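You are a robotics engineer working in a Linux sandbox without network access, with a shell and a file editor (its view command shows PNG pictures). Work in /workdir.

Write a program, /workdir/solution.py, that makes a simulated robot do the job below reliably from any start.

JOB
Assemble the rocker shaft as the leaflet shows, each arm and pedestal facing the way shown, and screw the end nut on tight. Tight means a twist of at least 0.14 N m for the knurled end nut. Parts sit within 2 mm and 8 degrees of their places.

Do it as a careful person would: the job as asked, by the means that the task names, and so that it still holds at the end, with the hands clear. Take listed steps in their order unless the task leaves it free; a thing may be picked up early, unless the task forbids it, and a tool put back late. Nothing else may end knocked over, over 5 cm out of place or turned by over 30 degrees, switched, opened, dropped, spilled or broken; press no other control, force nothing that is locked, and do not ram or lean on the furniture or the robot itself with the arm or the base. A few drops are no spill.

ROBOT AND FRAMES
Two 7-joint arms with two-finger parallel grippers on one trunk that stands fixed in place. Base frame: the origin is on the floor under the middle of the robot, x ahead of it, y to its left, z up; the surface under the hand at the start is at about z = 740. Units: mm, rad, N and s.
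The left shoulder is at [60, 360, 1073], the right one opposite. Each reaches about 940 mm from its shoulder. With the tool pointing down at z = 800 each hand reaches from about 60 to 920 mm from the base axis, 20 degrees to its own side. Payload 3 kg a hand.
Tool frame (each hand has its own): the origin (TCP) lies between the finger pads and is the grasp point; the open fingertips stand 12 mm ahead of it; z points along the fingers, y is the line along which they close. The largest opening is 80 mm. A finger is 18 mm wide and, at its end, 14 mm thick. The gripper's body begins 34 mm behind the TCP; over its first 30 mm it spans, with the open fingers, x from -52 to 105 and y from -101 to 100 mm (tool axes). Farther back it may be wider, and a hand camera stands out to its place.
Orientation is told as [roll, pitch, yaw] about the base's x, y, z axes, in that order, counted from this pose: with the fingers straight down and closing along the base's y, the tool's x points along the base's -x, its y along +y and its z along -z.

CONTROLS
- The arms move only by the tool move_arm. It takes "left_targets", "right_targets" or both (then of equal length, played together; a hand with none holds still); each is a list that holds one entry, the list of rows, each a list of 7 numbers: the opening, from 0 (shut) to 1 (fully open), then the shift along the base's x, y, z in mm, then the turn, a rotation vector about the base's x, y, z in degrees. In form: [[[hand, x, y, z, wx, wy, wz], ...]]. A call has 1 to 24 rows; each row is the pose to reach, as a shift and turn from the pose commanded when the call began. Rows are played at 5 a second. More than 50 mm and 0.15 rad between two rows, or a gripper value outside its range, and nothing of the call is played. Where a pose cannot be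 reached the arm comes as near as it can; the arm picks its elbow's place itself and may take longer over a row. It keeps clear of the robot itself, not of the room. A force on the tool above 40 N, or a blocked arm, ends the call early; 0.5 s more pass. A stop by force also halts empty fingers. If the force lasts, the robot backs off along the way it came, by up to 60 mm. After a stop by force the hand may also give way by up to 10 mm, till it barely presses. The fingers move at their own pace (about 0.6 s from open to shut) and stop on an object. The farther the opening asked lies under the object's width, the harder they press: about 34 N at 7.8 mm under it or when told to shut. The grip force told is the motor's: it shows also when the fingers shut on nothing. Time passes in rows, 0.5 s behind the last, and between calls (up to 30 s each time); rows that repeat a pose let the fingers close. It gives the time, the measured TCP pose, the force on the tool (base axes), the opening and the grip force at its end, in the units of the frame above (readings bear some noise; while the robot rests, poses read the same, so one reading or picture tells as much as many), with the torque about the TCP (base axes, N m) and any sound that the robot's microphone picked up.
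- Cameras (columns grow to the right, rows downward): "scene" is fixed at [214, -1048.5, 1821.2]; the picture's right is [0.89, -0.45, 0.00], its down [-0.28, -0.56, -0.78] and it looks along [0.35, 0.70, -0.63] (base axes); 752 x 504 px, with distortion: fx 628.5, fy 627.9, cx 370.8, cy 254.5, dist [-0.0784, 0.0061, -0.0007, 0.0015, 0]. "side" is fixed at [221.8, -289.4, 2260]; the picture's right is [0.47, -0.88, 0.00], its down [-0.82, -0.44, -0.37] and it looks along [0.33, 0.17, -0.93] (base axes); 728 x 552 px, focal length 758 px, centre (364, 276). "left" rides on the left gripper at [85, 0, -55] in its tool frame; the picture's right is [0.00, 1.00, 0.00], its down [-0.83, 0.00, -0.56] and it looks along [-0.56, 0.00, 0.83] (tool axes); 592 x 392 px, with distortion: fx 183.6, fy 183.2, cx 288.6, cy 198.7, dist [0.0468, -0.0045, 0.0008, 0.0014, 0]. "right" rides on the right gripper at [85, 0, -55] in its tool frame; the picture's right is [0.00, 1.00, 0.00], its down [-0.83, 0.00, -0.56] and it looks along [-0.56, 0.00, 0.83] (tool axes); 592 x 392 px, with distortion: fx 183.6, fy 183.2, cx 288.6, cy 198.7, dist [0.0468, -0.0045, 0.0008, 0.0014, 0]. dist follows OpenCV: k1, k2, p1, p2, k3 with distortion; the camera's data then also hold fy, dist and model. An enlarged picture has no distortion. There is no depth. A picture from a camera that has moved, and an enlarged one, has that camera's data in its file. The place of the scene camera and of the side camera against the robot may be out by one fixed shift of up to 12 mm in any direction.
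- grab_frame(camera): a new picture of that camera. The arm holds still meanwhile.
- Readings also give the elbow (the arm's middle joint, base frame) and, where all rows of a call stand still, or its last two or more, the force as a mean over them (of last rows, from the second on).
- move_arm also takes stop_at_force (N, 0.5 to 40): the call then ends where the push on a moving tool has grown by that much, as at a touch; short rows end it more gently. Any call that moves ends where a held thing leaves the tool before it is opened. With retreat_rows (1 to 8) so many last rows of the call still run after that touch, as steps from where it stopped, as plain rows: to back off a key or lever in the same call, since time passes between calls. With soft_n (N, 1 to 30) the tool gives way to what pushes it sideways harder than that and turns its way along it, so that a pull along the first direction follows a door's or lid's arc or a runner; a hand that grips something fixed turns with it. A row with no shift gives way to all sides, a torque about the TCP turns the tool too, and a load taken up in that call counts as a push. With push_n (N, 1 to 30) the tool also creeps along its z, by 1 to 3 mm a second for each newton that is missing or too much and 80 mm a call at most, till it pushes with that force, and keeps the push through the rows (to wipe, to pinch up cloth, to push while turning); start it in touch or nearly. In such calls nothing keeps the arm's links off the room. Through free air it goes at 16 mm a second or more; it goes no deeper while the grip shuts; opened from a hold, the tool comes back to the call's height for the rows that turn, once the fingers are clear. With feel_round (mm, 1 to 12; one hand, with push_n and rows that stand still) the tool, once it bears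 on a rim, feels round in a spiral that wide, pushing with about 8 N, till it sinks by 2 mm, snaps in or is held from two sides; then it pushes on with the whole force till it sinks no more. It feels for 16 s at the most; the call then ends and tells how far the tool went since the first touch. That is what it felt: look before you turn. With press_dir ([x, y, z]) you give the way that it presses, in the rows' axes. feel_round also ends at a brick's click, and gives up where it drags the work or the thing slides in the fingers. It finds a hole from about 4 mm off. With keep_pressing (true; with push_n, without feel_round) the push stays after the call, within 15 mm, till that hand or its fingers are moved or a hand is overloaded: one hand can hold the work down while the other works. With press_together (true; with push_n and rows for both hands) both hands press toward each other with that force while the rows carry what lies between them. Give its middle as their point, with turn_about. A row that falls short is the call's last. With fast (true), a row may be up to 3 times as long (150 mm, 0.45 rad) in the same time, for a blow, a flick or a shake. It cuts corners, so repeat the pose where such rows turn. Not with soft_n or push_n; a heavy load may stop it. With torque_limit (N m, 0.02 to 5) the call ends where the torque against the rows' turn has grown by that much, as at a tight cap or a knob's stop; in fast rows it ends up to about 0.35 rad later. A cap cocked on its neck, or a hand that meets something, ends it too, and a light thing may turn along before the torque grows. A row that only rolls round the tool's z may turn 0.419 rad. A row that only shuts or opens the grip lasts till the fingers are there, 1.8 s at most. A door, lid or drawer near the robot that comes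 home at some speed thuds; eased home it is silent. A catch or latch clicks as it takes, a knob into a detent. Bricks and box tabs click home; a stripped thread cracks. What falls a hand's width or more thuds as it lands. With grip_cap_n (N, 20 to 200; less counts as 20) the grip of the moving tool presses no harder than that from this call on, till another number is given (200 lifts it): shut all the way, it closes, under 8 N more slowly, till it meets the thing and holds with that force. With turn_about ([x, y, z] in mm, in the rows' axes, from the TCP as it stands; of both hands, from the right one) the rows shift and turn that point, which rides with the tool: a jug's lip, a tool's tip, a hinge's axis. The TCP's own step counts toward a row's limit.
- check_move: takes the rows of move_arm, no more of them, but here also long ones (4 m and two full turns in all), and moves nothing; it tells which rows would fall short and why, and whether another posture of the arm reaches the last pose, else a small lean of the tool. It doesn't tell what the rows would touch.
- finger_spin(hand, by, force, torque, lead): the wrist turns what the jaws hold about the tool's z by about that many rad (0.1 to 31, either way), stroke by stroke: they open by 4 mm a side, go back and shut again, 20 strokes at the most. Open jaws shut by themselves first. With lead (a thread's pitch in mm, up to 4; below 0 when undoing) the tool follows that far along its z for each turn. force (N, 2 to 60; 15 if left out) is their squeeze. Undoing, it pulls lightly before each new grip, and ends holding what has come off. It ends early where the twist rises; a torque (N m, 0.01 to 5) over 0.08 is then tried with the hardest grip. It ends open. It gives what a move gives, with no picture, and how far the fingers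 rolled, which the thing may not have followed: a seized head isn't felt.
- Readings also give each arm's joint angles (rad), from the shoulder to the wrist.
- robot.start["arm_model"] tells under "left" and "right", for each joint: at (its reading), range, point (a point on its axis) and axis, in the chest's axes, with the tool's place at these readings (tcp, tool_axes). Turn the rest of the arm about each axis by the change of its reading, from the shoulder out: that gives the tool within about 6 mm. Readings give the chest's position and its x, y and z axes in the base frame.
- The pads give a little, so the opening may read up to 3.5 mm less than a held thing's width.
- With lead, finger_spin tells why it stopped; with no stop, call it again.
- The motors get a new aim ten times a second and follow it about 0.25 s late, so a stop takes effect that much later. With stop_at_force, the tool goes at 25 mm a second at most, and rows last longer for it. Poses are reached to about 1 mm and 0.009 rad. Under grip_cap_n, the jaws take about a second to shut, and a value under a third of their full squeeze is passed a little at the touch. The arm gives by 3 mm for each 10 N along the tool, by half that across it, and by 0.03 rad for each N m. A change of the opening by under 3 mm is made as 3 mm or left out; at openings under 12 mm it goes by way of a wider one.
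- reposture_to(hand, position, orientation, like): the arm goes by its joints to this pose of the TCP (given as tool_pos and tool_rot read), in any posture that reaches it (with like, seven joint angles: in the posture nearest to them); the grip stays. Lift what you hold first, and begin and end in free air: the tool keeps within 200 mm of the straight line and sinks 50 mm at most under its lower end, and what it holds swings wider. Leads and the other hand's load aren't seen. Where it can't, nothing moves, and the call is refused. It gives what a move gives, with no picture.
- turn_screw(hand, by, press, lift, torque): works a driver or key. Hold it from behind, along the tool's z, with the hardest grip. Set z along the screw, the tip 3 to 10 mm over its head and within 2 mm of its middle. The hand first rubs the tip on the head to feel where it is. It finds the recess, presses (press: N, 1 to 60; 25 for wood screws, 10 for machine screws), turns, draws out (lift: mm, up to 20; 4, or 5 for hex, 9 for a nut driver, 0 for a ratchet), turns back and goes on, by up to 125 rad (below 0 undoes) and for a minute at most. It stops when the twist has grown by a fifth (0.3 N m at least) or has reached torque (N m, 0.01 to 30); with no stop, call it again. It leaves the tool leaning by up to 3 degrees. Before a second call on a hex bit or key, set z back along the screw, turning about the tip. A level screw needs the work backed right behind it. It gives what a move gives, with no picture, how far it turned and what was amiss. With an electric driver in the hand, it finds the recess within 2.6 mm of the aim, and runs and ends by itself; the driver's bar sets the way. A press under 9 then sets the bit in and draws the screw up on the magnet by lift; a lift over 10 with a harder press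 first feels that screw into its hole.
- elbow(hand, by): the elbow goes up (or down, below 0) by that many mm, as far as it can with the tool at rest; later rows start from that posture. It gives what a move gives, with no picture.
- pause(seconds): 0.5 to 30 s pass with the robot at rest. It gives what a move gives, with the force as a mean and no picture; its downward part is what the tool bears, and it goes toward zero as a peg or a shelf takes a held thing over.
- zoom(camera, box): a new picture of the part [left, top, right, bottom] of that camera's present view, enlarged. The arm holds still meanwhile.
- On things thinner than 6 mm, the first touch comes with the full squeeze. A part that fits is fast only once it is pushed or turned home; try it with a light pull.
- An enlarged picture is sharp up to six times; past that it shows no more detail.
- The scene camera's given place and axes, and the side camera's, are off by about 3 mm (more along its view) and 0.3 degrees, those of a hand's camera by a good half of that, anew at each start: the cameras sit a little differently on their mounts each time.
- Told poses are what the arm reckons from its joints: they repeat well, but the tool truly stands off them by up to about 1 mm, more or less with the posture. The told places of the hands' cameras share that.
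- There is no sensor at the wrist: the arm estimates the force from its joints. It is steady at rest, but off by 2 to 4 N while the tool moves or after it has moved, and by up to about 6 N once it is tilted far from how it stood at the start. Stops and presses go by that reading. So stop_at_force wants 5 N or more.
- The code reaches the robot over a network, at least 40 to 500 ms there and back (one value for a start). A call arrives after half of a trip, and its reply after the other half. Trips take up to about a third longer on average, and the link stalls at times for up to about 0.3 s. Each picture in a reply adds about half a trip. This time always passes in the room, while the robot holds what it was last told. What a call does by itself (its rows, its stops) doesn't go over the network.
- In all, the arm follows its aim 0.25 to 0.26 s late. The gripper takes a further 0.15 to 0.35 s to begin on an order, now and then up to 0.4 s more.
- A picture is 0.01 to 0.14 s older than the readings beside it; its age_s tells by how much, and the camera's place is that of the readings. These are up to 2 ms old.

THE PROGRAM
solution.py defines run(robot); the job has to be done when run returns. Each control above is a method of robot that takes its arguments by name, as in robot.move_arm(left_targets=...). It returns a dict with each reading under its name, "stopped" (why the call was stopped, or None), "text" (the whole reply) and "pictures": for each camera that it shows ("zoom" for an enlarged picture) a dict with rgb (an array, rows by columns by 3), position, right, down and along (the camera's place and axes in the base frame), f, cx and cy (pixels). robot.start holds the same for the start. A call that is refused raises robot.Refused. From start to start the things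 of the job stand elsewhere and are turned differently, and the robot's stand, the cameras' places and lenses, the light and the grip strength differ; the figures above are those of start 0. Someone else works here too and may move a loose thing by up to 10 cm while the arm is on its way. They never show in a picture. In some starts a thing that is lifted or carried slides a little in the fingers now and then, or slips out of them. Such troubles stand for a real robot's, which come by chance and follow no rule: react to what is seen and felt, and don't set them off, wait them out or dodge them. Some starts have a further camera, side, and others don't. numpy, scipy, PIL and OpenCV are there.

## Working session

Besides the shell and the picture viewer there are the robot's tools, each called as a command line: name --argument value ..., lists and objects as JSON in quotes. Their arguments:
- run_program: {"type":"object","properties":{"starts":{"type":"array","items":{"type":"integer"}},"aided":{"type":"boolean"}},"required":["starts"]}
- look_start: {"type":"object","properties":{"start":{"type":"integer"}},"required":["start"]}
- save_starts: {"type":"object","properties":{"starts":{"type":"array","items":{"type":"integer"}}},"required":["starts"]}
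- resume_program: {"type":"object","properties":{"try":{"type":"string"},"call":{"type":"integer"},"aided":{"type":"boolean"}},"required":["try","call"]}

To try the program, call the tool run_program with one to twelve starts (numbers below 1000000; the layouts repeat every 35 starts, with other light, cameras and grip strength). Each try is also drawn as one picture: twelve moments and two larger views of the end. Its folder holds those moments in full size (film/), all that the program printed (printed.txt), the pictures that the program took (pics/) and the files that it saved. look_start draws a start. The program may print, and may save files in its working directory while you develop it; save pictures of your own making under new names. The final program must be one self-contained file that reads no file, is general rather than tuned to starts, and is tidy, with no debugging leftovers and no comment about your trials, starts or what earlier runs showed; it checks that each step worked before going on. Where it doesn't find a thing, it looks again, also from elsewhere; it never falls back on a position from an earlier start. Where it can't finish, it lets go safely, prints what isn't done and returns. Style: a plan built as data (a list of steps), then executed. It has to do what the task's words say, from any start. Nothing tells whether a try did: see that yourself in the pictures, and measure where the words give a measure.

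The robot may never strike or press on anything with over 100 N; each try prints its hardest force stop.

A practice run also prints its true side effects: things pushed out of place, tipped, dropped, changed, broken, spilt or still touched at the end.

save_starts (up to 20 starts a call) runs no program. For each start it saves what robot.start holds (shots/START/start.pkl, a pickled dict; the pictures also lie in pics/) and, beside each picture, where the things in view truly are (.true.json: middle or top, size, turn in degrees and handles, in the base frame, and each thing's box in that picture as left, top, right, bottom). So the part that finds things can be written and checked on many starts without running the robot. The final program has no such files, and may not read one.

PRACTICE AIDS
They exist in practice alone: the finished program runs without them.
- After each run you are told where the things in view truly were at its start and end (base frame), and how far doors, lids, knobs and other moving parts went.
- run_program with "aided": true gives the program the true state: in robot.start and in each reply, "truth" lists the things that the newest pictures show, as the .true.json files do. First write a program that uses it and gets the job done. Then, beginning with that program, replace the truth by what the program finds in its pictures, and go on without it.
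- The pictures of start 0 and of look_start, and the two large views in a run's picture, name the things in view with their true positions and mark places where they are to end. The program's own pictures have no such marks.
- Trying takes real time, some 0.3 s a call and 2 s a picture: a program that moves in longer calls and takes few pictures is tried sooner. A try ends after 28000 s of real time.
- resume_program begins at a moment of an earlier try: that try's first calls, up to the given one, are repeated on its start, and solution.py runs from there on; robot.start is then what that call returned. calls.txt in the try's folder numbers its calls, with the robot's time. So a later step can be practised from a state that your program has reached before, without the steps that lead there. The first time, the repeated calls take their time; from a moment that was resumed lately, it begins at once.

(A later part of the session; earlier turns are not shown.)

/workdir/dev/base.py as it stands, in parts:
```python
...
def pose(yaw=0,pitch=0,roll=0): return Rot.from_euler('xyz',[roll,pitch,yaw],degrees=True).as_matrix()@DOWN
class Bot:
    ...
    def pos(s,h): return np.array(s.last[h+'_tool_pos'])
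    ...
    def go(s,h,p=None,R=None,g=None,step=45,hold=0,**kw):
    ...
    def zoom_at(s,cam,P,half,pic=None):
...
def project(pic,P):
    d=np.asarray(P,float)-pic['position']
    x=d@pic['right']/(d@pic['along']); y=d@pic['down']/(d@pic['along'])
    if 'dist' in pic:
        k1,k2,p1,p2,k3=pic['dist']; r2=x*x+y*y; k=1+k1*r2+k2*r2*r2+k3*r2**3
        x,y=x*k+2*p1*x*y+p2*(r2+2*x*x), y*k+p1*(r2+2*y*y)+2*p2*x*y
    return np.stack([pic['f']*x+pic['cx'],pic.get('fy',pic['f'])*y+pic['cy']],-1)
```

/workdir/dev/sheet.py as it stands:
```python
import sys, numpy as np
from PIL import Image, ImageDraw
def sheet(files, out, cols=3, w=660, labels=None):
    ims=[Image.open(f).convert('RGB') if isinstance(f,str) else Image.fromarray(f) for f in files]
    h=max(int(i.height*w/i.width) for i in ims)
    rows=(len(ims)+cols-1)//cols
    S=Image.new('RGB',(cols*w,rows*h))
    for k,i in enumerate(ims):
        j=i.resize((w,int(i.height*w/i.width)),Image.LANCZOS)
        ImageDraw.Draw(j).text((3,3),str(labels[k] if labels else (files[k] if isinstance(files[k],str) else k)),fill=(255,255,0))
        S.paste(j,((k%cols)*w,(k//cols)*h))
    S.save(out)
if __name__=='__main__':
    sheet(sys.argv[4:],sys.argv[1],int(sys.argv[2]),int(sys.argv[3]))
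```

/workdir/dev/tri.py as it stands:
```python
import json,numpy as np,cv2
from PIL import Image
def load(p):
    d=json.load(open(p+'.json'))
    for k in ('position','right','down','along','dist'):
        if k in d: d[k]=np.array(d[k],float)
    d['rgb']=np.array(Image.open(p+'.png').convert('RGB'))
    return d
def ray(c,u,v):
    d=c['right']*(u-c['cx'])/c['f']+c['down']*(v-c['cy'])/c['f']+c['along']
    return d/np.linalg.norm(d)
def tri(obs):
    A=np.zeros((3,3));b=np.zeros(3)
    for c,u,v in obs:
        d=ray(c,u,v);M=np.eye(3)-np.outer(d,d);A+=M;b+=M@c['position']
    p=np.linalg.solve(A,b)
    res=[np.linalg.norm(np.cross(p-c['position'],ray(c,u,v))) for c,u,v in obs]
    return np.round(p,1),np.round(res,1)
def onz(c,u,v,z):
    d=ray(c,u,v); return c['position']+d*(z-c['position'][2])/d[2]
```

run_program --starts '[0]'

```text
start 0: the program ran to its end; ended at 65 s after 45 calls; force stops 1, the hardest at 40 N; side effects: none; picture: runs/005_start0/film.png
truly, at the start (base frame, mm): shaft washer middle [834.0, -264.0, 756.0], turned -80.0 degrees; red rocker arm middle [630.0, 185.0, 749.0], turned 54.0 degrees; shaft pedestal middle [648.0, 74.0, 751.0], turned -56.0 degrees; blue rocker arm middle [583.0, 309.0, 749.0], turned 149.0 degrees; shaft washer middle [814.0, -203.0, 756.0], turned -69.0 degrees; spacer spring middle [710.0, 53.0, 752.0], turned 49.0 degrees; shaft washer middle [777.0, -282.0, 756.0], turned -72.0 degrees; blue rocker arm middle [821.0, 79.0, 749.0], turned 70.0 degrees; shaft pedestal middle [613.0, -93.0, 751.0], turned -67.0 degrees; red rocker arm middle [536.0, 35.0, 749.0], turned -141.0 degrees; shaft washer middle [757.0, -222.0, 756.0], turned -78.0 degrees; knurled end nut middle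 [914.0, -177.0, 749.0], turned 140.0 degrees
truly, at the end (base frame, mm): shaft washer middle [834.0, -264.0, 756.0], turned -80.0 degrees; red rocker arm middle [630.0, 185.0, 749.0], turned 54.0 degrees; shaft pedestal middle [648.0, 74.0, 751.0], turned -56.0 degrees; blue rocker arm middle [583.0, 309.0, 749.0], turned 149.0 degrees; shaft washer middle [814.0, -203.0, 756.0], turned -69.0 degrees; spacer spring middle [710.0, 53.0, 752.0], turned 49.0 degrees; shaft washer middle [777.0, -282.0, 756.0], turned -72.0 degrees; blue rocker arm middle [821.0, 79.0, 749.0], turned 70.0 degrees; shaft pedestal middle [613.0, -93.0, 751.0], turned -67.0 degrees; red rocker arm middle [536.0, 35.0, 749.0], turned -141.0 degrees; shaft washer middle [757.0, -222.0, 756.0], turned -78.0 degrees; knurled end nut middle [914.0, -177.0, 749.0], turned 140.0 degrees; leaflet middle [1017.0, 146.0, 873.0], turned -87.0 degrees
-93. 1010.] -> [ 698.7  -93.3 1010.1] [0.  0.1 0. ] F [0.1, 1.1, -0.8] w 80.0 0.0 None [] t 15.7 real 1.0
zoom right real 0.5
go right [593. -93. 850.] -> [592.6 -92.4 850.5] [0. 0. 0.] F [1.5, 0.6, 1.5] w 80.0 0.1 None [] t 18.9 real 0.9
go right [593. -93. 795.] -> [592.8 -93.6 794.5] [0.  0.1 0. ] F [0.2, 0.1, 0.7] w 80.0 0.0 None [] t 20.5 real 0.6
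zoom right real 0.6
go right [593. -93. 900.] -> [593.2 -93.  900.2] [ 0.1 -0.1 -0.1] F [1.3, 1.4, -0.2] w 80.0 0.0 None [] t 23.4 real 0.7
go right [536.  35. 850.] -> [535.5  35.1 850.1] [ 0.  -0.1 40.2] F [0.6, -1.4, 0.2] w 80.0 0.2 None [] t 25.8 real 0.9
go right [536.  35. 752.] -> [536.1  34.9 752.1] [ 0.1 -0.1 40.1] F [0.1, -0.4, 1.9] w 80.0 0.0 stopped in row 4 (right hand): the force on the tool passed its limit at 40 N (the readings are from after the stop); the commanded pose is now the measured one [] t 27.6 real 0.8
zoom right real 0.5
go right [536.  35. 850.] -> [536.1  35.5 850. ] [-0.2  0.1 40.2] F [-1.1, 0.1, 0.9] w 80.0 0.1 None [] t 30.5 real 0.8
go right [536.  35. 850.] -> [536.4  34.7 850.1] [  0.1   0.2 -50.2] F [-0.4, 0.0, -0.6] w 80.0 0.1 None [] t 34.0 real 1.5
go right [521.  50. 775.] -> [520.6  50.2 774.8] [  0.   -0.2 -50. ] F [0.1, 0.0, 0.2] w 80.0 0.0 None [] t 35.5 real 0.9
zoom right real 0.5
go right [536.  35. 900.] -> [536.1  34.4 900.4] [ 0.   0.  -0.1] F [-0.5, -0.3, -0.1] w 80.0 0.1 None [] t 39.3 real 1.2
go right [ 657. -222.  957.] -> [ 657.  -221.5  956.6] [0.1 0.  0. ] F [1.0, -1.1, 0.9] w 80.0 0.1 None [] t 42.0 real 1.3
go right [ 747. -242.  782.] -> [ 746.3 -242.3  782. ] [0.  0.1 0. ] F [-0.1, -0.5, 0.9] w 80.0 0.1 None [] t 44.1 real 0.9
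zoom right real 0.7
go right [ 817. -242.  847.] -> [ 816.9 -241.9  846.9] [0.1 0.1 0. ] F [-0.4, -0.8, 0.2] w 80.0 0.1 None [] t 46.9 real 0.8
zoom right real 0.5
zoom right real 0.5
go right [ 500. -400. 1100.] -> [ 500.4 -399.3 1099.9] [-0.3 -0.2  0. ] F [0.4, -0.7, -1.3] w 80.0 0.0 None [] t 52.5 real 1.4
go left [ 710.   83. 1012.] -> [ 710.    83.1 1011.9] [0.  0.1 0. ] F [0.2, 1.0, -0.9] w 80.0 0.1 None [] t 55.8 real 1.6
go left [690.  83. 782.] -> [690.4  83.1 781.7] [  0.1   0.1 -40.2] F [0.6, 1.2, -1.7] w 80.0 0.2 None [] t 58.1 real 1.0
zoom left real 0.6
go left [610. 153. 952.] -> [609.6 153.4 952.6] [-0.1 -0.2  0.4] F [0.8, 0.6, -1.8] w 0.0 26.6 None [] t 61.5 real 1.0
go left [609.6 153.4 952.6] -> [609.7 153.3 952.4] [-0.1 -0.2  0.3] F [0.1, 0.8, -1.4] w 0.0 26.6 None [] t 63.5 real 0.7
zoom left real 0.5
```

```bash
cd /workdir; d=$(ls -d runs/* | tail -1); ls $d/pics/*zoom.png;  python3 dev/sheet.py dev/a.png 3 592 $d/pics/*zoom.png
```

```text
runs/005_start0/pics/005_zoom.png
runs/005_start0/pics/010_zoom.png
runs/005_start0/pics/015_zoom.png
runs/005_start0/pics/020_zoom.png
runs/005_start0/pics/026_zoom.png
runs/005_start0/pics/032_zoom.png
runs/005_start0/pics/039_zoom.png
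runs/005_start0/pics/042_zoom.png
runs/005_start0/pics/044_zoom.png
runs/005_start0/pics/051_zoom.png
runs/005_start0/pics/056_zoom.png
```

View /workdir/dev/a.png

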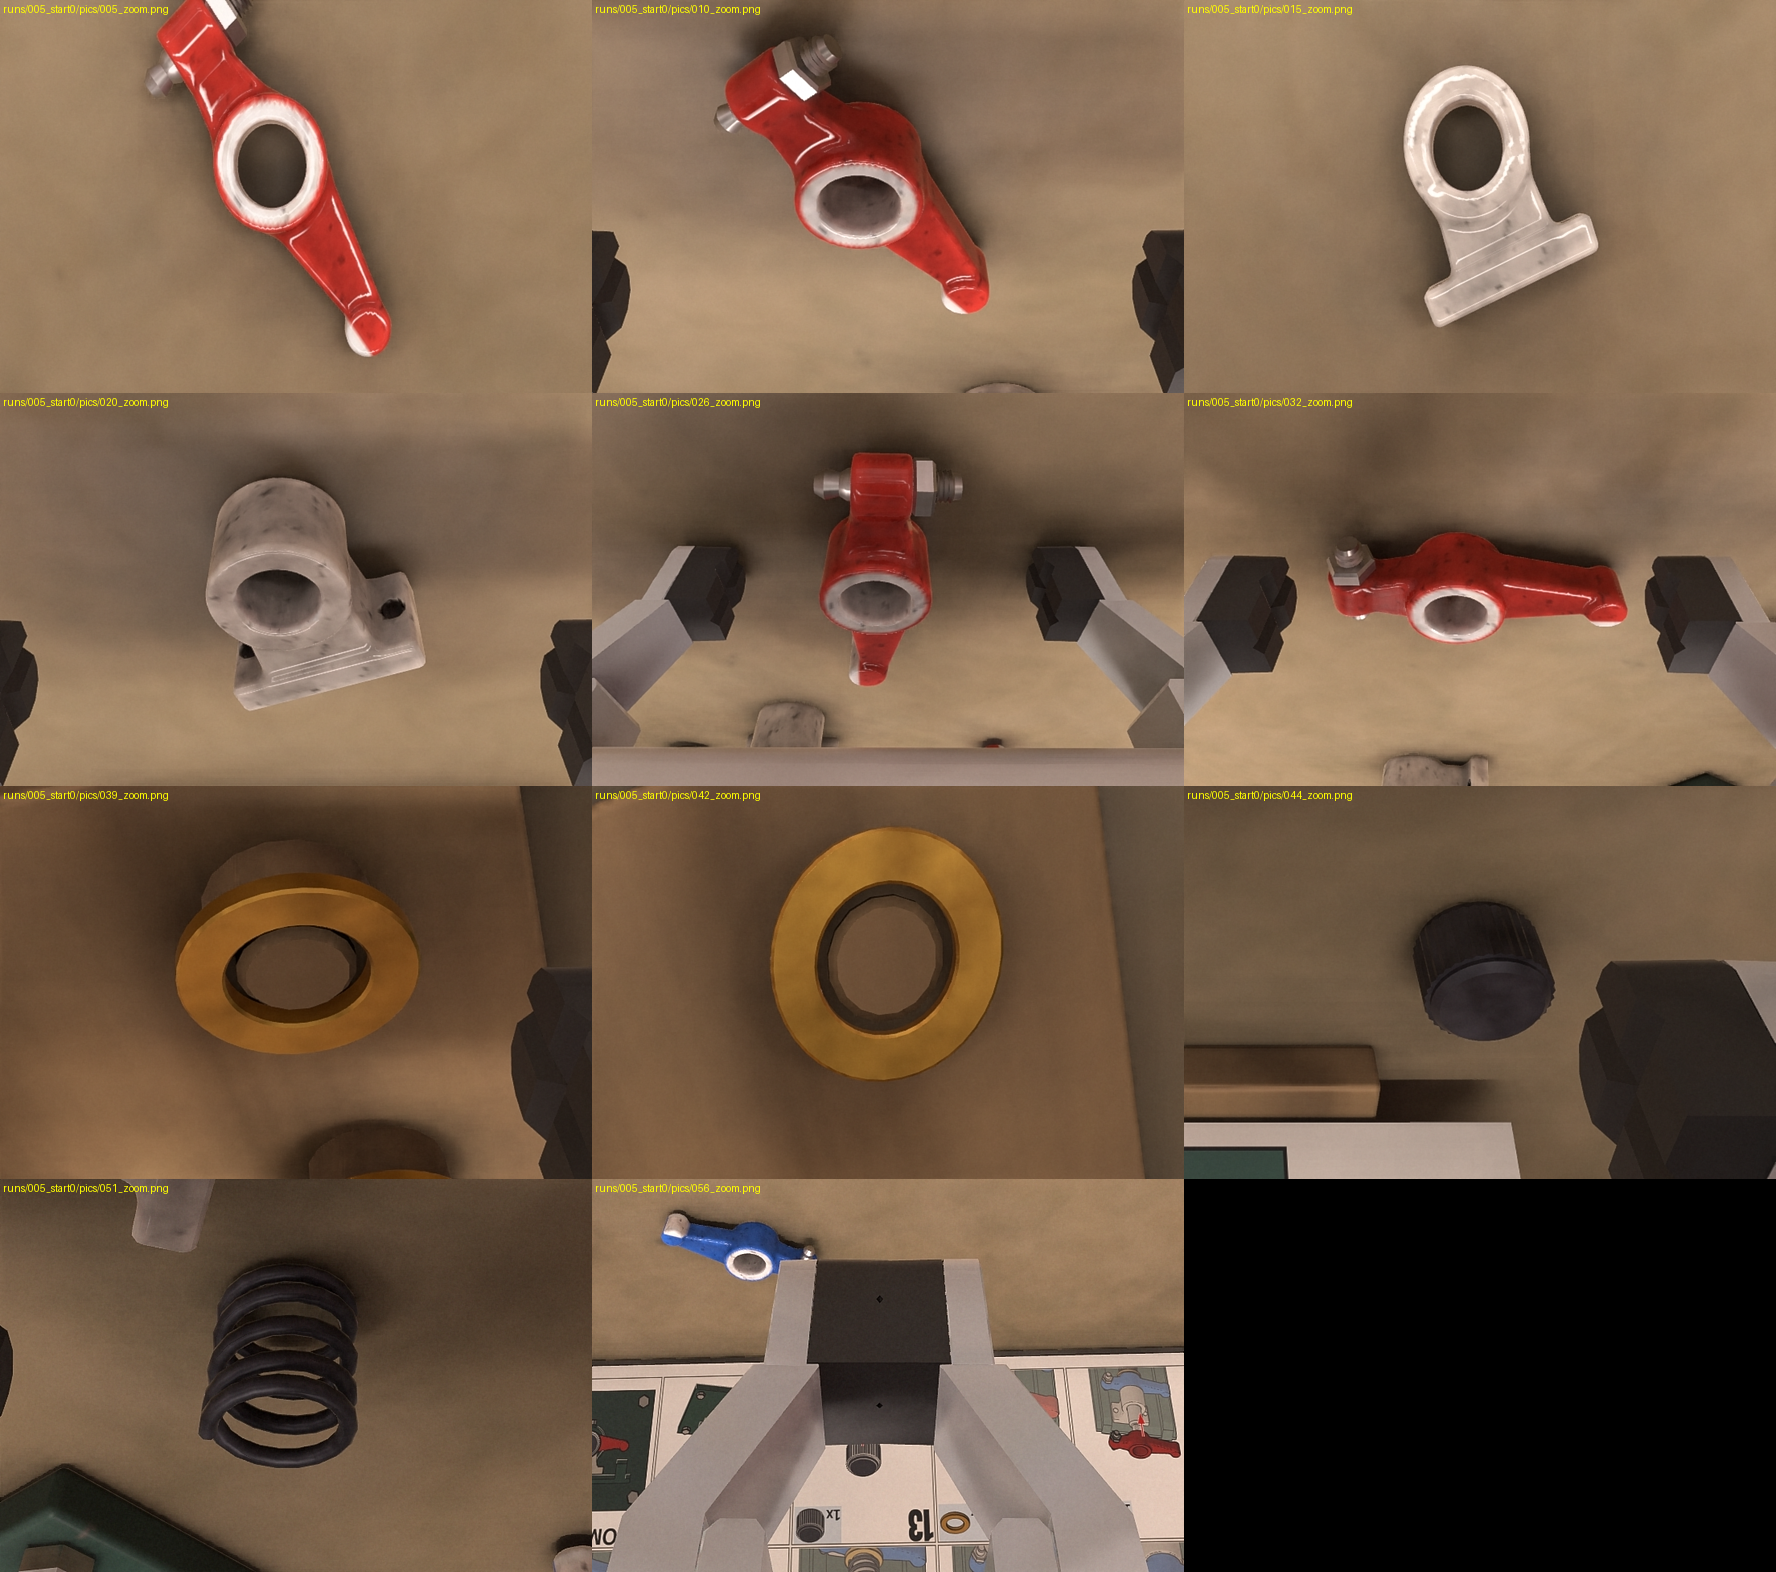

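```bash
cd /workdir; python3 - <<'E'
import sys; sys.path.insert(0,'dev')
from tri import *
from base import project
from sheet import sheet
P='runs/005_start0/pics/%03d_zoom'
def orth(c,cen,yaw,z,half=45,res=0.1):
    n=int(2*half/res); g=(np.arange(n)-n/2+.5)*res
    X,Y=np.meshgrid(g,-g); a=np.radians(yaw)
    W=np.stack([cen[0]+X*np.cos(a)-Y*np.sin(a),cen[1]+X*np.sin(a)+Y*np.cos(a),np.full_like(X,z)],-1)
    uv=project(c,W).astype(np.float32)
    im=cv2.remap(c['rgb'],uv[...,0],uv[...,1],cv2.INTER_CUBIC)
    im=np.clip(im*1.2,0,255).astype(np.uint8)
    for t in range(-half,half+1,5):
        k=int(n/2+t/res)
        for s in range(-half,half+1,5):
            l=int(n/2+s/res); cv2.circle(im,(k,l),2 if (t%10 or s%10) else 3,(0,255,255) if t and s else (0,255,0),-1)
    return im
ims=[orth(load(P%5),(536,35),-141,758),orth(load(P%15),(613,-93),-67,762),orth(load(P%42),(757,-222),0,758,20,0.0444),orth(load(P%51),(710,53),0,764,20,0.0444)]
sheet(ims,'dev/a.png',2,900)
E
```

```text
(no output)
```

View /workdir/dev/a.png

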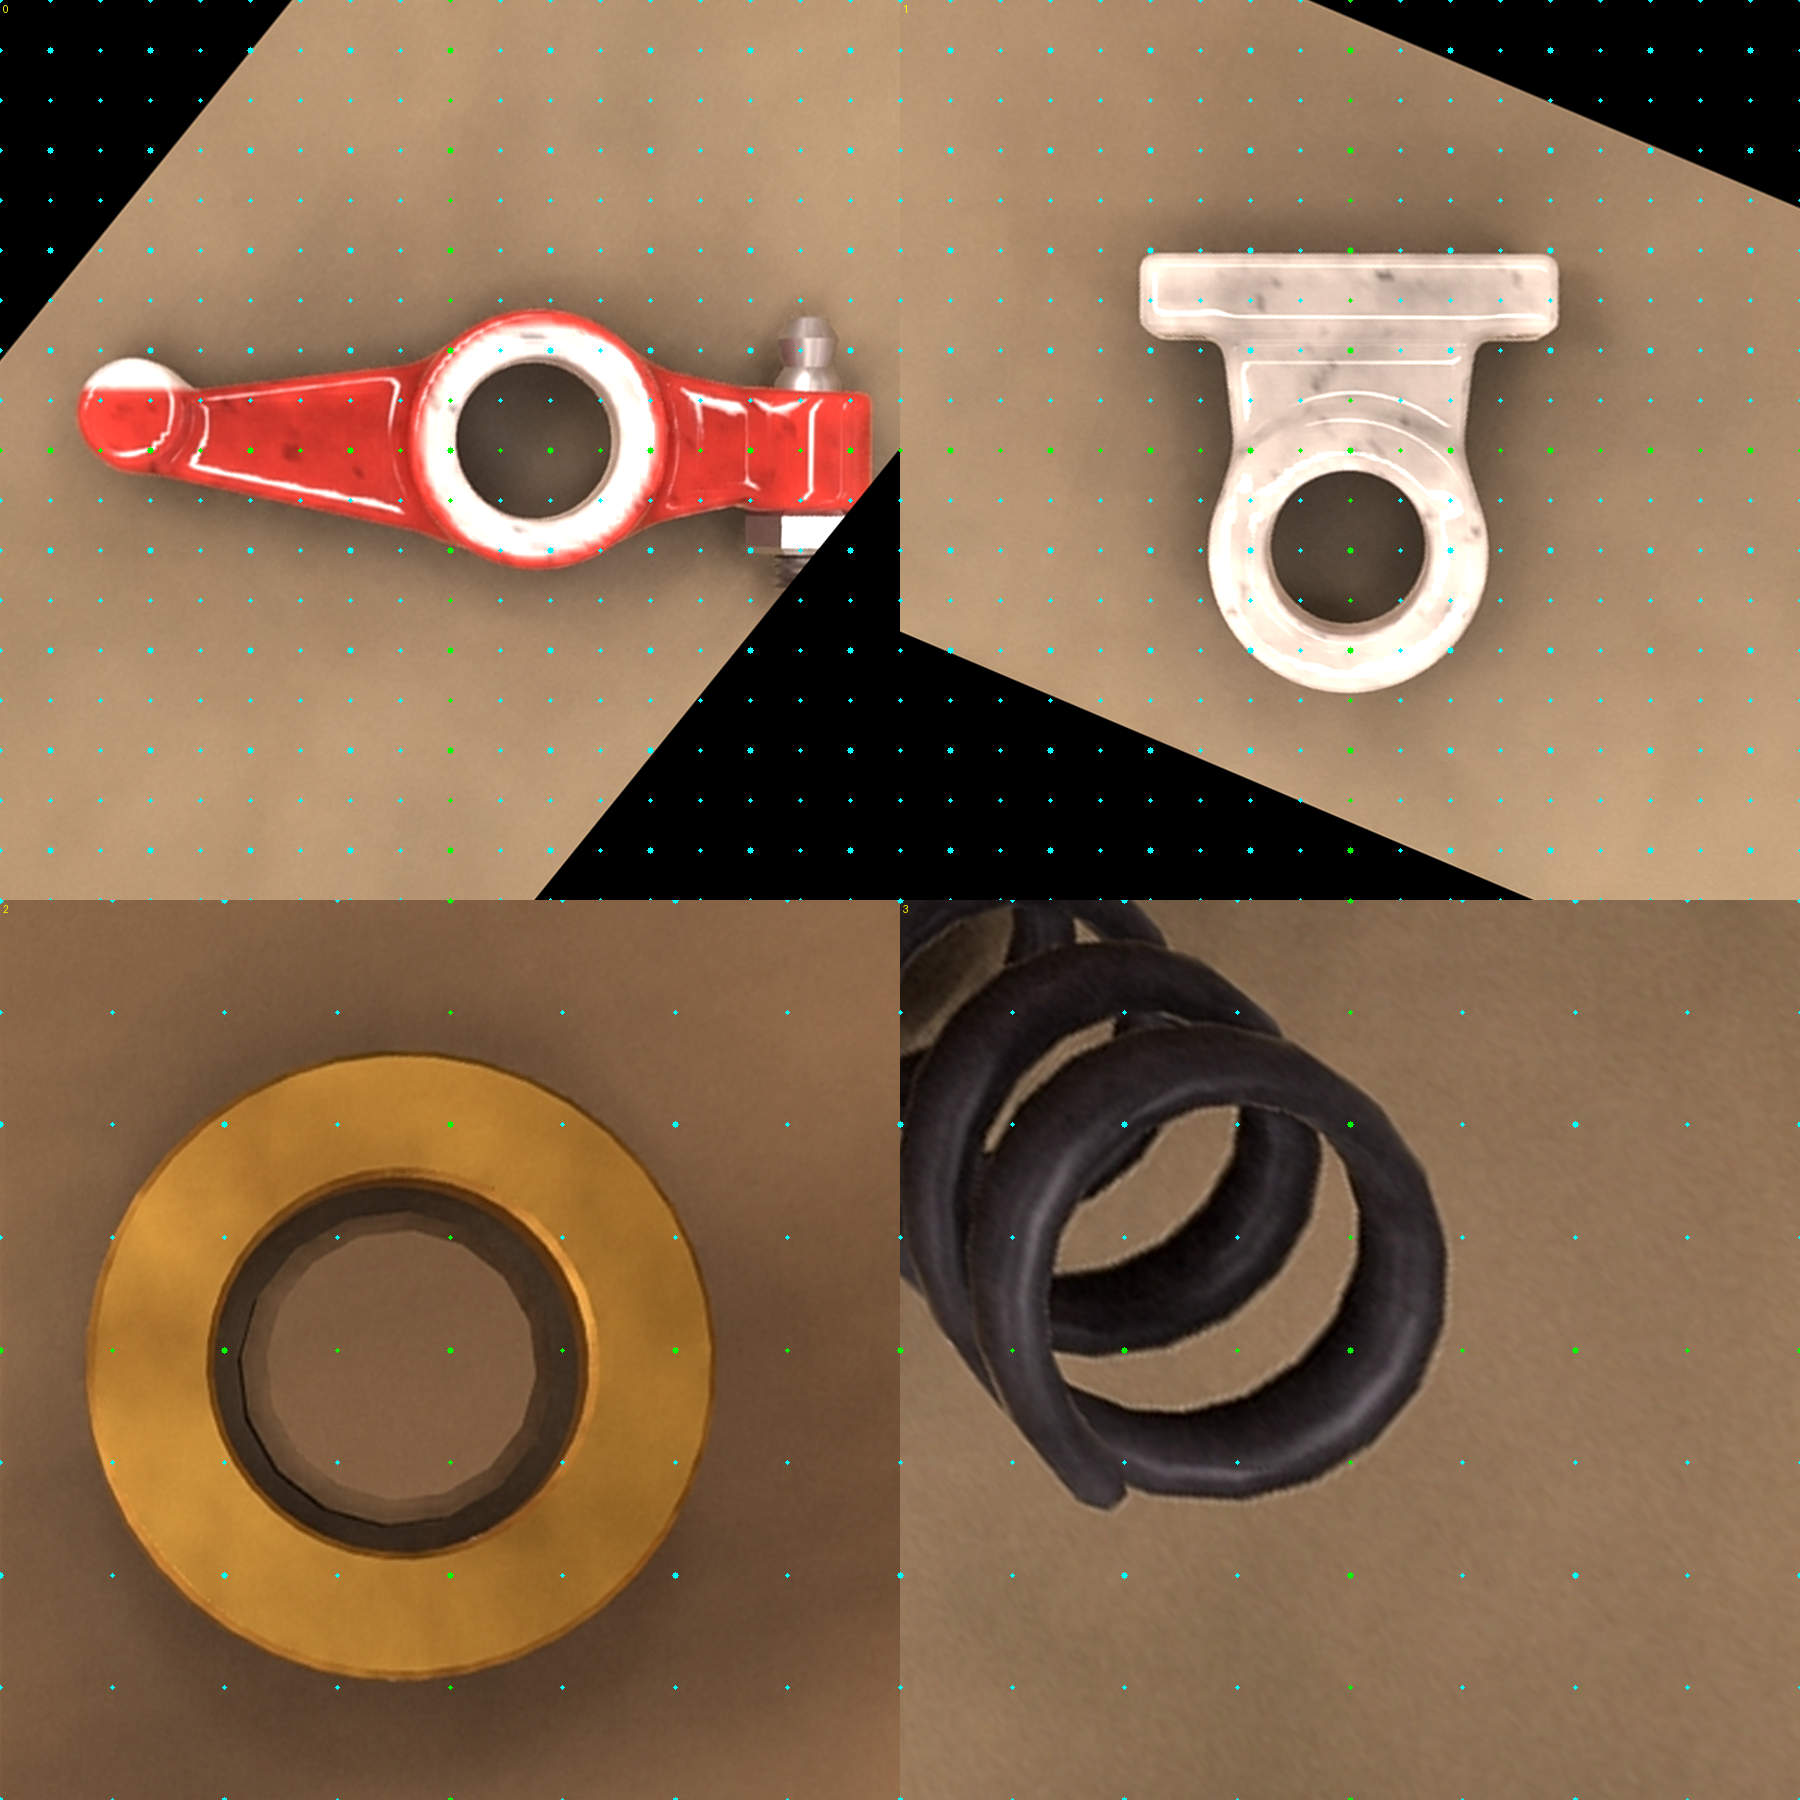

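```bash
cd /workdir; cat > dev/e3.py <<'E'
def hub(c,yaw,off):
    a=np.radians(yaw); return np.array([c[0]+off[0]*np.cos(a)-off[1]*np.sin(a),c[1]+off[0]*np.sin(a)+off[1]*np.cos(a)])
def run(robot):
    b=Bot(robot); S=robot.start['pictures']
    b.go('left',[500,450,1150],pose(0))
    sh=np.array([770,-80.])
    def one(xy,z,yaw,w,yaw2,zrel):
        h='right'
        b.go(h,[*xy,980],pose(yaw),g=(w+16)/80)
        b.go(h,[*xy,z+25],pose(yaw),hold=1)
        b.go(h,[*xy,z],pose(yaw),hold=1,stop_at_force=10)
        b.go(h,g=0,hold=3)
        b.go(h,[*xy,z+30],pose(yaw),step=15)
        b.zoom_at(h,b.pos(h),50)
        b.go(h,[*xy,965],pose(yaw))
        b.go(h,[*sh,965],pose(yaw2),hold=1)
        b.go(h,[*sh,955],pose(yaw2),hold=2)
        b.zoom_at(h,b.pos(h),60)
        b.go(h,[*sh,zrel],pose(yaw2),hold=1,step=4,stop_at_force=10)
        print(b.last['text'][:200])
        b.zoom_at(h,b.pos(h),60)
        b.go(h,g=(w+4)/80,hold=4)
        print([l for l in b.last['text'].split('\n') if not l.startswith(('left','right','chest'))])
        b.go(h,[*sh,975],pose(yaw2),hold=1)
        b.zoom_at('side',[*sh,830],50,S['side'])
        b.go(h,[700,-80,975],pose(0),hold=1)
        b.zoom_at(h,[*sh,800],50)
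    one(np.array([757,-222.]),762,0,28,0,915)
    one(hub((536,35),-141,(6.3,2.2)),757,-141+180-180+0+180,26,-90+180-180+0+180-180+180-180,926)
    one(hub((613,-93),-67,(0,-8)),760,-67+90,28,0,915)
E
python3 - <<'E'
s=open('/workdir/dev/e3.py').read()
s=s.replace("-141+180-180+0+180,26,-90+180-180+0+180-180+180-180,926","39,26,90,926")
open('/workdir/dev/e3.py','w').write(s)
E
cat dev/base.py dev/e3.py > solution.py
```

```text
(no output)
```

run_program --starts '[0]' --aided true

```text
start 0: the program ran to its end; ended at 90 s after 64 calls; force stops 0; side effects: none; picture: runs/006_start0/film.png
truly, at the start (base frame, mm): shaft washer middle [834.0, -264.0, 756.0], turned -80.0 degrees; red rocker arm middle [630.0, 185.0, 749.0], turned 54.0 degrees; shaft pedestal middle [648.0, 74.0, 751.0], turned -56.0 degrees; blue rocker arm middle [583.0, 309.0, 749.0], turned 149.0 degrees; shaft washer middle [814.0, -203.0, 756.0], turned -69.0 degrees; spacer spring middle [710.0, 53.0, 752.0], turned 49.0 degrees; shaft washer middle [777.0, -282.0, 756.0], turned -72.0 degrees; blue rocker arm middle [821.0, 79.0, 749.0], turned 70.0 degrees; shaft pedestal middle [613.0, -93.0, 751.0], turned -67.0 degrees; red rocker arm middle [536.0, 35.0, 749.0], turned -141.0 degrees; shaft washer middle [757.0, -222.0, 756.0], turned -78.0 degrees; knurled end nut middle [914.0, -177.0, 749.0], turned 140.0 degrees
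truly, at the end (base frame, mm): shaft washer middle [834.0, -264.0, 756.0], turned -80.0 degrees; red rocker arm middle [630.0, 185.0, 749.0], turned 54.0 degrees; shaft pedestal middle [648.0, 74.0, 751.0], turned -56.0 degrees; blue rocker arm middle [583.0, 309.0, 749.0], turned 149.0 degrees; shaft washer middle [814.0, -203.0, 756.0], turned -69.0 degrees; spacer spring middle [710.0, 53.0, 752.0], turned 49.0 degrees; shaft washer middle [777.0, -282.0, 756.0], turned -72.0 degrees; blue rocker arm middle [821.0, 79.0, 749.0], turned 70.0 degrees; shaft pedestal middle [778.0, -80.0, 788.0], turned -90.0 degrees; red rocker arm middle [537.0, 32.0, 749.0], turned -137.0 degrees; shaft washer middle [770.0, -80.0, 776.0], turned -75.0 degrees; knurled end nut middle [914.0, -177.0, 749.0], turned 140.0 degrees; washer rack middle [796.0, -243.0, 749.0], turned -72.0 degrees; leaflet middle [1017.0, 146.0, 873.0], turned -87.0 degrees
 lies on the row's line, as far along as the tool got [] t 51.5 real 0.9
t: 51.5
left_tool_pos: [499.8, 449.7, 1150.2]
left_tool_rot: [0.0, 0.002, 0.0]
left_force: [0.8, 2.9, 1.2]
left_wrist_torque: [-0.17, 0.15, 0.07]
left_gripper_width: 80.0
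left_grip_force: 0.0
left_joi
zoom right real 0.6
go right [769.5 -79.2 951.8] -> [769.5 -79.2 951.8] [ 0.1 -0.3 89.9] F [-0.2, -0.2, 1.9] w 30.0 0.0 None [] t 55.2 real 1.3
['t: 55.2']
go right [770. -80. 975.] -> [769.7 -80.1 975.3] [ 0.1  0.1 89.8] F [-1.0, 1.0, 1.7] w 30.0 0.1 None [] t 56.5 real 0.5
zoom side real 0.6
go right [700. -80. 975.] -> [700.3 -79.7 974.7] [-0.2  0.   0.3] F [1.9, 1.1, -0.5] w 30.0 0.1 None [] t 60.7 real 1.6
zoom right real 0.6
go right [605.6 -96.1 980. ] -> [605.4 -96.9 980.2] [ 0.  -0.3 23.2] F [0.6, -0.6, -0.2] w 44.1 0.1 None [] t 63.6 real 0.8
go right [605.6 -96.1 785. ] -> [606.1 -95.7 784.7] [ 0.1  0.1 23. ] F [0.8, -0.3, -0.2] w 44.1 0.0 None [] t 65.7 real 0.9
go right [605.6 -96.1 760. ] -> [605.4 -96.3 760. ] [ 0.   0.1 23. ] F [-0.6, 0.3, 2.2] w 44.1 0.0 None [] t 67.8 real 1.1
go right [605.4 -96.3 760. ] -> [605.4 -96.3 760.2] [ 0.1  0.1 23. ] F [-0.6, 0.3, 2.4] w 27.3 34.2 None [] t 69.8 real 1.5
go right [605.6 -96.1 790. ] -> [605.  -96.  789.3] [ 0.   0.2 23. ] F [0.2, -0.3, -0.1] w 27.3 34.4 None [] t 71.1 real 1.3
zoom right real 0.9
go right [605.6 -96.1 965. ] -> [605.5 -96.6 965.5] [ 0.   0.2 23. ] F [-0.1, -0.5, -0.3] w 27.3 34.5 None [] t 74.1 real 1.8
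go right [770. -80. 965.] -> [770.6 -79.5 964.1] [-0.2 -0.5 -0.2] F [0.1, -1.2, 0.0] w 27.3 34.1 None [] t 76.0 real 1.9
go right [770. -80. 955.] -> [770.2 -80.1 956.1] [ 0.1 -0.1 -0.2] F [-0.4, 0.1, 1.1] w 27.3 33.6 None [] t 77.5 real 1.3
zoom right real 0.9
go right [770. -80. 915.] -> [769.9 -80.1 914.9] [0.1 0.  0.3] F [0.8, 0.1, 1.3] w 27.3 33.5 None [] t 82.0 real 3.7
t: 82.0
left_tool_pos: [499.8, 449.7, 1150.3]
left_tool_rot: [0.0, 0.002, 0.0]
left_force: [1.9, 0.4, -1.2]
left_wrist_torque: [-0.03, 0.2, 0.05]
left_gripper_width: 80.0
left_grip_force: 0.1
left_joi
zoom right real 1.0
go right [769.9 -80.1 914.9] -> [769.9 -80.1 914.9] [0.1 0.  0.3] F [1.1, 0.1, 1.9] w 32.3 0.0 None [] t 85.3 real 1.6
['t: 85.3', 'heard: thud']
go right [770. -80. 975.] -> [770.2 -79.8 974.7] [-0.1  0.4 -0.2] F [0.5, 0.9, 1.3] w 32.3 0.0 None [] t 86.8 real 0.7
zoom side real 0.8
go right [700. -80. 975.] -> [699.1 -80.1 975.1] [ 0.1 -0.1  0.2] F [0.8, -0.1, -0.1] w 32.3 0.0 None [] t 89.0 real 0.9
zoom right real 0.6
```

```bash
cd /workdir; d=$(ls -d runs/* | tail -1); grep -v '^zoom' $d/printed.txt | cut -c1-250 | head -60;  python3 dev/sheet.py dev/a.png 5 400 $d/pics/*zoom.png
```

```text
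go left [ 500.  450. 1150.] -> [ 500.3  450.4 1149.8] [-0.2  0.   0. ] F [2.3, 0.3, -0.4] w 80.0 0.0 None [] t 2.3 real 1.1
go right [ 757. -222.  980.] -> [ 756.9 -221.7  980.2] [-0.1  0.2  0. ] F [-1.0, -0.8, 1.3] w 44.1 0.1 None [] t 4.6 real 1.0
go right [ 757. -222.  787.] -> [ 756.7 -221.7  786.3] [0.  0.1 0. ] F [-0.2, -0.4, 2.2] w 44.1 0.0 None [] t 6.7 real 0.9
go right [ 757. -222.  762.] -> [ 757.4 -222.   762.9] [0. 0. 0.] F [-0.4, 1.4, 2.1] w 44.1 0.0 None [] t 8.8 real 1.2
go right [ 757.4 -222.   762.9] -> [ 757.4 -222.   763. ] [0. 0. 0.] F [-0.3, 1.6, 2.2] w 26.7 34.1 None [] t 10.9 real 2.3
go right [ 757. -222.  792.] -> [ 756.6 -222.6  791.8] [0. 0. 0.] F [0.3, -0.3, -1.0] w 26.7 33.5 None [] t 12.2 real 2.0
go right [ 757. -222.  965.] -> [ 756.9 -221.6  965.1] [ 0.  -0.2  0. ] F [0.1, -0.8, 0.1] w 26.7 34.2 None [] t 15.1 real 2.4
go right [770. -80. 965.] -> [770.3 -79.6 964.8] [ 0.  -0.3  0. ] F [-0.7, 0.5, 0.1] w 26.7 34.2 None [] t 17.1 real 2.7
go right [770. -80. 955.] -> [770.1 -80.8 955.1] [0.2 0.1 0. ] F [-0.3, -0.2, 0.6] w 26.7 34.5 None [] t 18.6 real 1.9
go right [770. -80. 915.] -> [770.  -80.1 914.8] [0.2 0.1 0. ] F [1.0, -1.4, 1.2] w 26.7 34.0 None [] t 23.3 real 4.3
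t: 23.3
left_tool_pos: [499.8, 449.7, 1150.3]
left_tool_rot: [0.0, 0.002, 0.0]
left_force: [1.7, 0.2, -0.8]
left_wrist_torque: [0.0, 0.15, 0.1]
left_gripper_width: 80.0
left_grip_force: 0.1
left_joint
go right [770.  -80.1 914.8] -> [770.  -80.  915.1] [-0.2  0.3  0. ] F [0.6, -0.2, 0.7] w 31.7 0.1 None [] t 27.0 real 2.2
['t: 27.0', 'heard: thud']
go right [770. -80. 975.] -> [769.7 -79.5 975. ] [ 0.  -0.2  0. ] F [0.7, -0.3, -0.5] w 31.7 0.0 None [] t 28.4 real 0.7
go right [700. -80. 975.] -> [699.9 -80.3 975.3] [ 0.  -0.3  0. ] F [0.0, 0.8, 0.9] w 31.7 0.0 None [] t 30.6 real 0.9
go right [532.5  29.3 980. ] -> [533.   28.7 979.5] [-0.1  0.1 39.1] F [-0.7, 0.4, 0.0] w 41.8 0.0 None [] t 33.6 real 1.0
go right [532.5  29.3 782. ] -> [532.3  30.1 782. ] [ 0.1  0.1 39. ] F [0.3, 1.1, -0.4] w 41.8 0.1 None [] t 35.8 real 0.9
go right [532.5  29.3 757. ] -> [532.9  29.4 757.2] [ 0.   0.2 38.9] F [-0.7, -0.6, 2.0] w 41.8 0.0 None [] t 38.0 real 1.3
go right [532.9  29.4 757.2] -> [532.6  29.1 757.3] [ 0.1  0.2 38.9] F [0.1, 0.2, 1.2] w 25.2 34.2 None [] t 40.1 real 1.5
go right [532.5  29.3 787. ] -> [532.6  29.  787. ] [ 0.  -0.1 39. ] F [0.1, -1.0, 0.1] w 0.0 23.4 stopped in row 2 (right hand): the held thing left the tool; the commanded pose is now the measured one [] t 41.6 real 1.2
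go right [532.5  29.3 965. ] -> [532.2  29.  965.1] [ 0.  -0.1 39. ] F [0.5, 1.1, -1.4] w 0.0 23.0 None [] t 44.5 real 0.8
go right [770. -80. 965.] -> [770.8 -80.4 964.7] [-0.1  0.4 90. ] F [0.1, 0.4, 0.5] w 0.0 22.9 None [] t 47.0 real 1.1
go right [770. -80. 955.] -> [769.3 -78.8 955. ] [ 0.1 -0.2 89.9] F [-0.8, -0.9, 0.1] w 0.0 23.5 None [] t 48.6 real 0.9
go right [770. -80. 926.] -> [769.5 -79.2 951.8] [ 0.1 -0.2 89.9] F [0.1, -0.7, 2.5] w 0.0 23.5 stopped in row 4 (right hand): the force on the tool changed by as much as was asked; the commanded pose now lies on the row's line, as far along as the t
t: 51.5
left_tool_pos: [499.8, 449.7, 1150.2]
left_tool_rot: [0.0, 0.002, 0.0]
left_force: [0.8, 2.9, 1.2]
left_wrist_torque: [-0.17, 0.15, 0.07]
left_gripper_width: 80.0
left_grip_force: 0.0
left_joi
go right [769.5 -79.2 951.8] -> [769.5 -79.2 951.8] [ 0.1 -0.3 89.9] F [-0.2, -0.2, 1.9] w 30.0 0.0 None [] t 55.2 real 1.3
['t: 55.2']
go right [770. -80. 975.] -> [769.7 -80.1 975.3] [ 0.1  0.1 89.8] F [-1.0, 1.0, 1.7] w 30.0 0.1 None [] t 56.5 real 0.5
go right [700. -80. 975.] -> [700.3 -79.7 974.7] [-0.2  0.   0.3] F [1.9, 1.1, -0.5] w 30.0 0.1 None [] t 60.7 real 1.6
go right [605.6 -96.1 980. ] -> [605.4 -96.9 980.2] [ 0.  -0.3 23.2] F [0.6, -0.6, -0.2] w 44.1 0.1 None [] t 63.6 real 0.8
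go right [605.6 -96.1 785. ] -> [606.1 -95.7 784.7] [ 0.1  0.1 23. ] F [0.8, -0.3, -0.2] w 44.1 0.0 None [] t 65.7 real 0.9
go right [605.6 -96.1 760. ] -> [605.4 -96.3 760. ] [ 0.   0.1 23. ] F [-0.6, 0.3, 2.2] w 44.1 0.0 None [] t 67.8 real 1.1
go right [605.4 -96.3 760. ] -> [605.4 -96.3 760.2] [ 0.1  0.1 23. ] F [-0.6, 0.3, 2.4] w 27.3 34.2 None [] t 69.8 real 1.5
go right [605.6 -96.1 790. ] -> [605.  -96.  789.3] [ 0.   0.2 23. ] F [0.2, -0.3, -0.1] w 27.3 34.4 None [] t 71.1 real 1.3
go right [605.6 -96.1 965. ] -> [605.5 -96.6 965.5] [ 0.   0.2 23. ] F [-0.1, -0.5, -0.3] w 27.3 34.5 None [] t 74.1 real 1.8
go right [770. -80. 965.] -> [770.6 -79.5 964.1] [-0.2 -0.5 -0.2] F [0.1, -1.2, 0.0] w 27.3 34.1 None [] t 76.0 real 1.9
go right [770. -80. 955.] -> [770.2 -80.1 956.1] [ 0.1 -0.1 -0.2] F [-0.4, 0.1, 1.1] w 27.3 33.6 None [] t 77.5 real 1.3
go right [770. -80. 915.] -> [769.9 -80.1 914.9] [0.1 0.  0.3] F [0.8, 0.1, 1.3] w 27.3 33.5 None [] t 82.0 real 3.7
t: 82.0
left_tool_pos: [499.8, 449.7, 1150.3]
left_tool_rot: [0.0, 0.002, 0.0]
left_force: [1.9, 0.4, -1.2]
left_wrist_torque: [-0.03, 0.2, 0.05]
left_gripper_width: 80.0
left_grip_force: 0.1
left_joi
```

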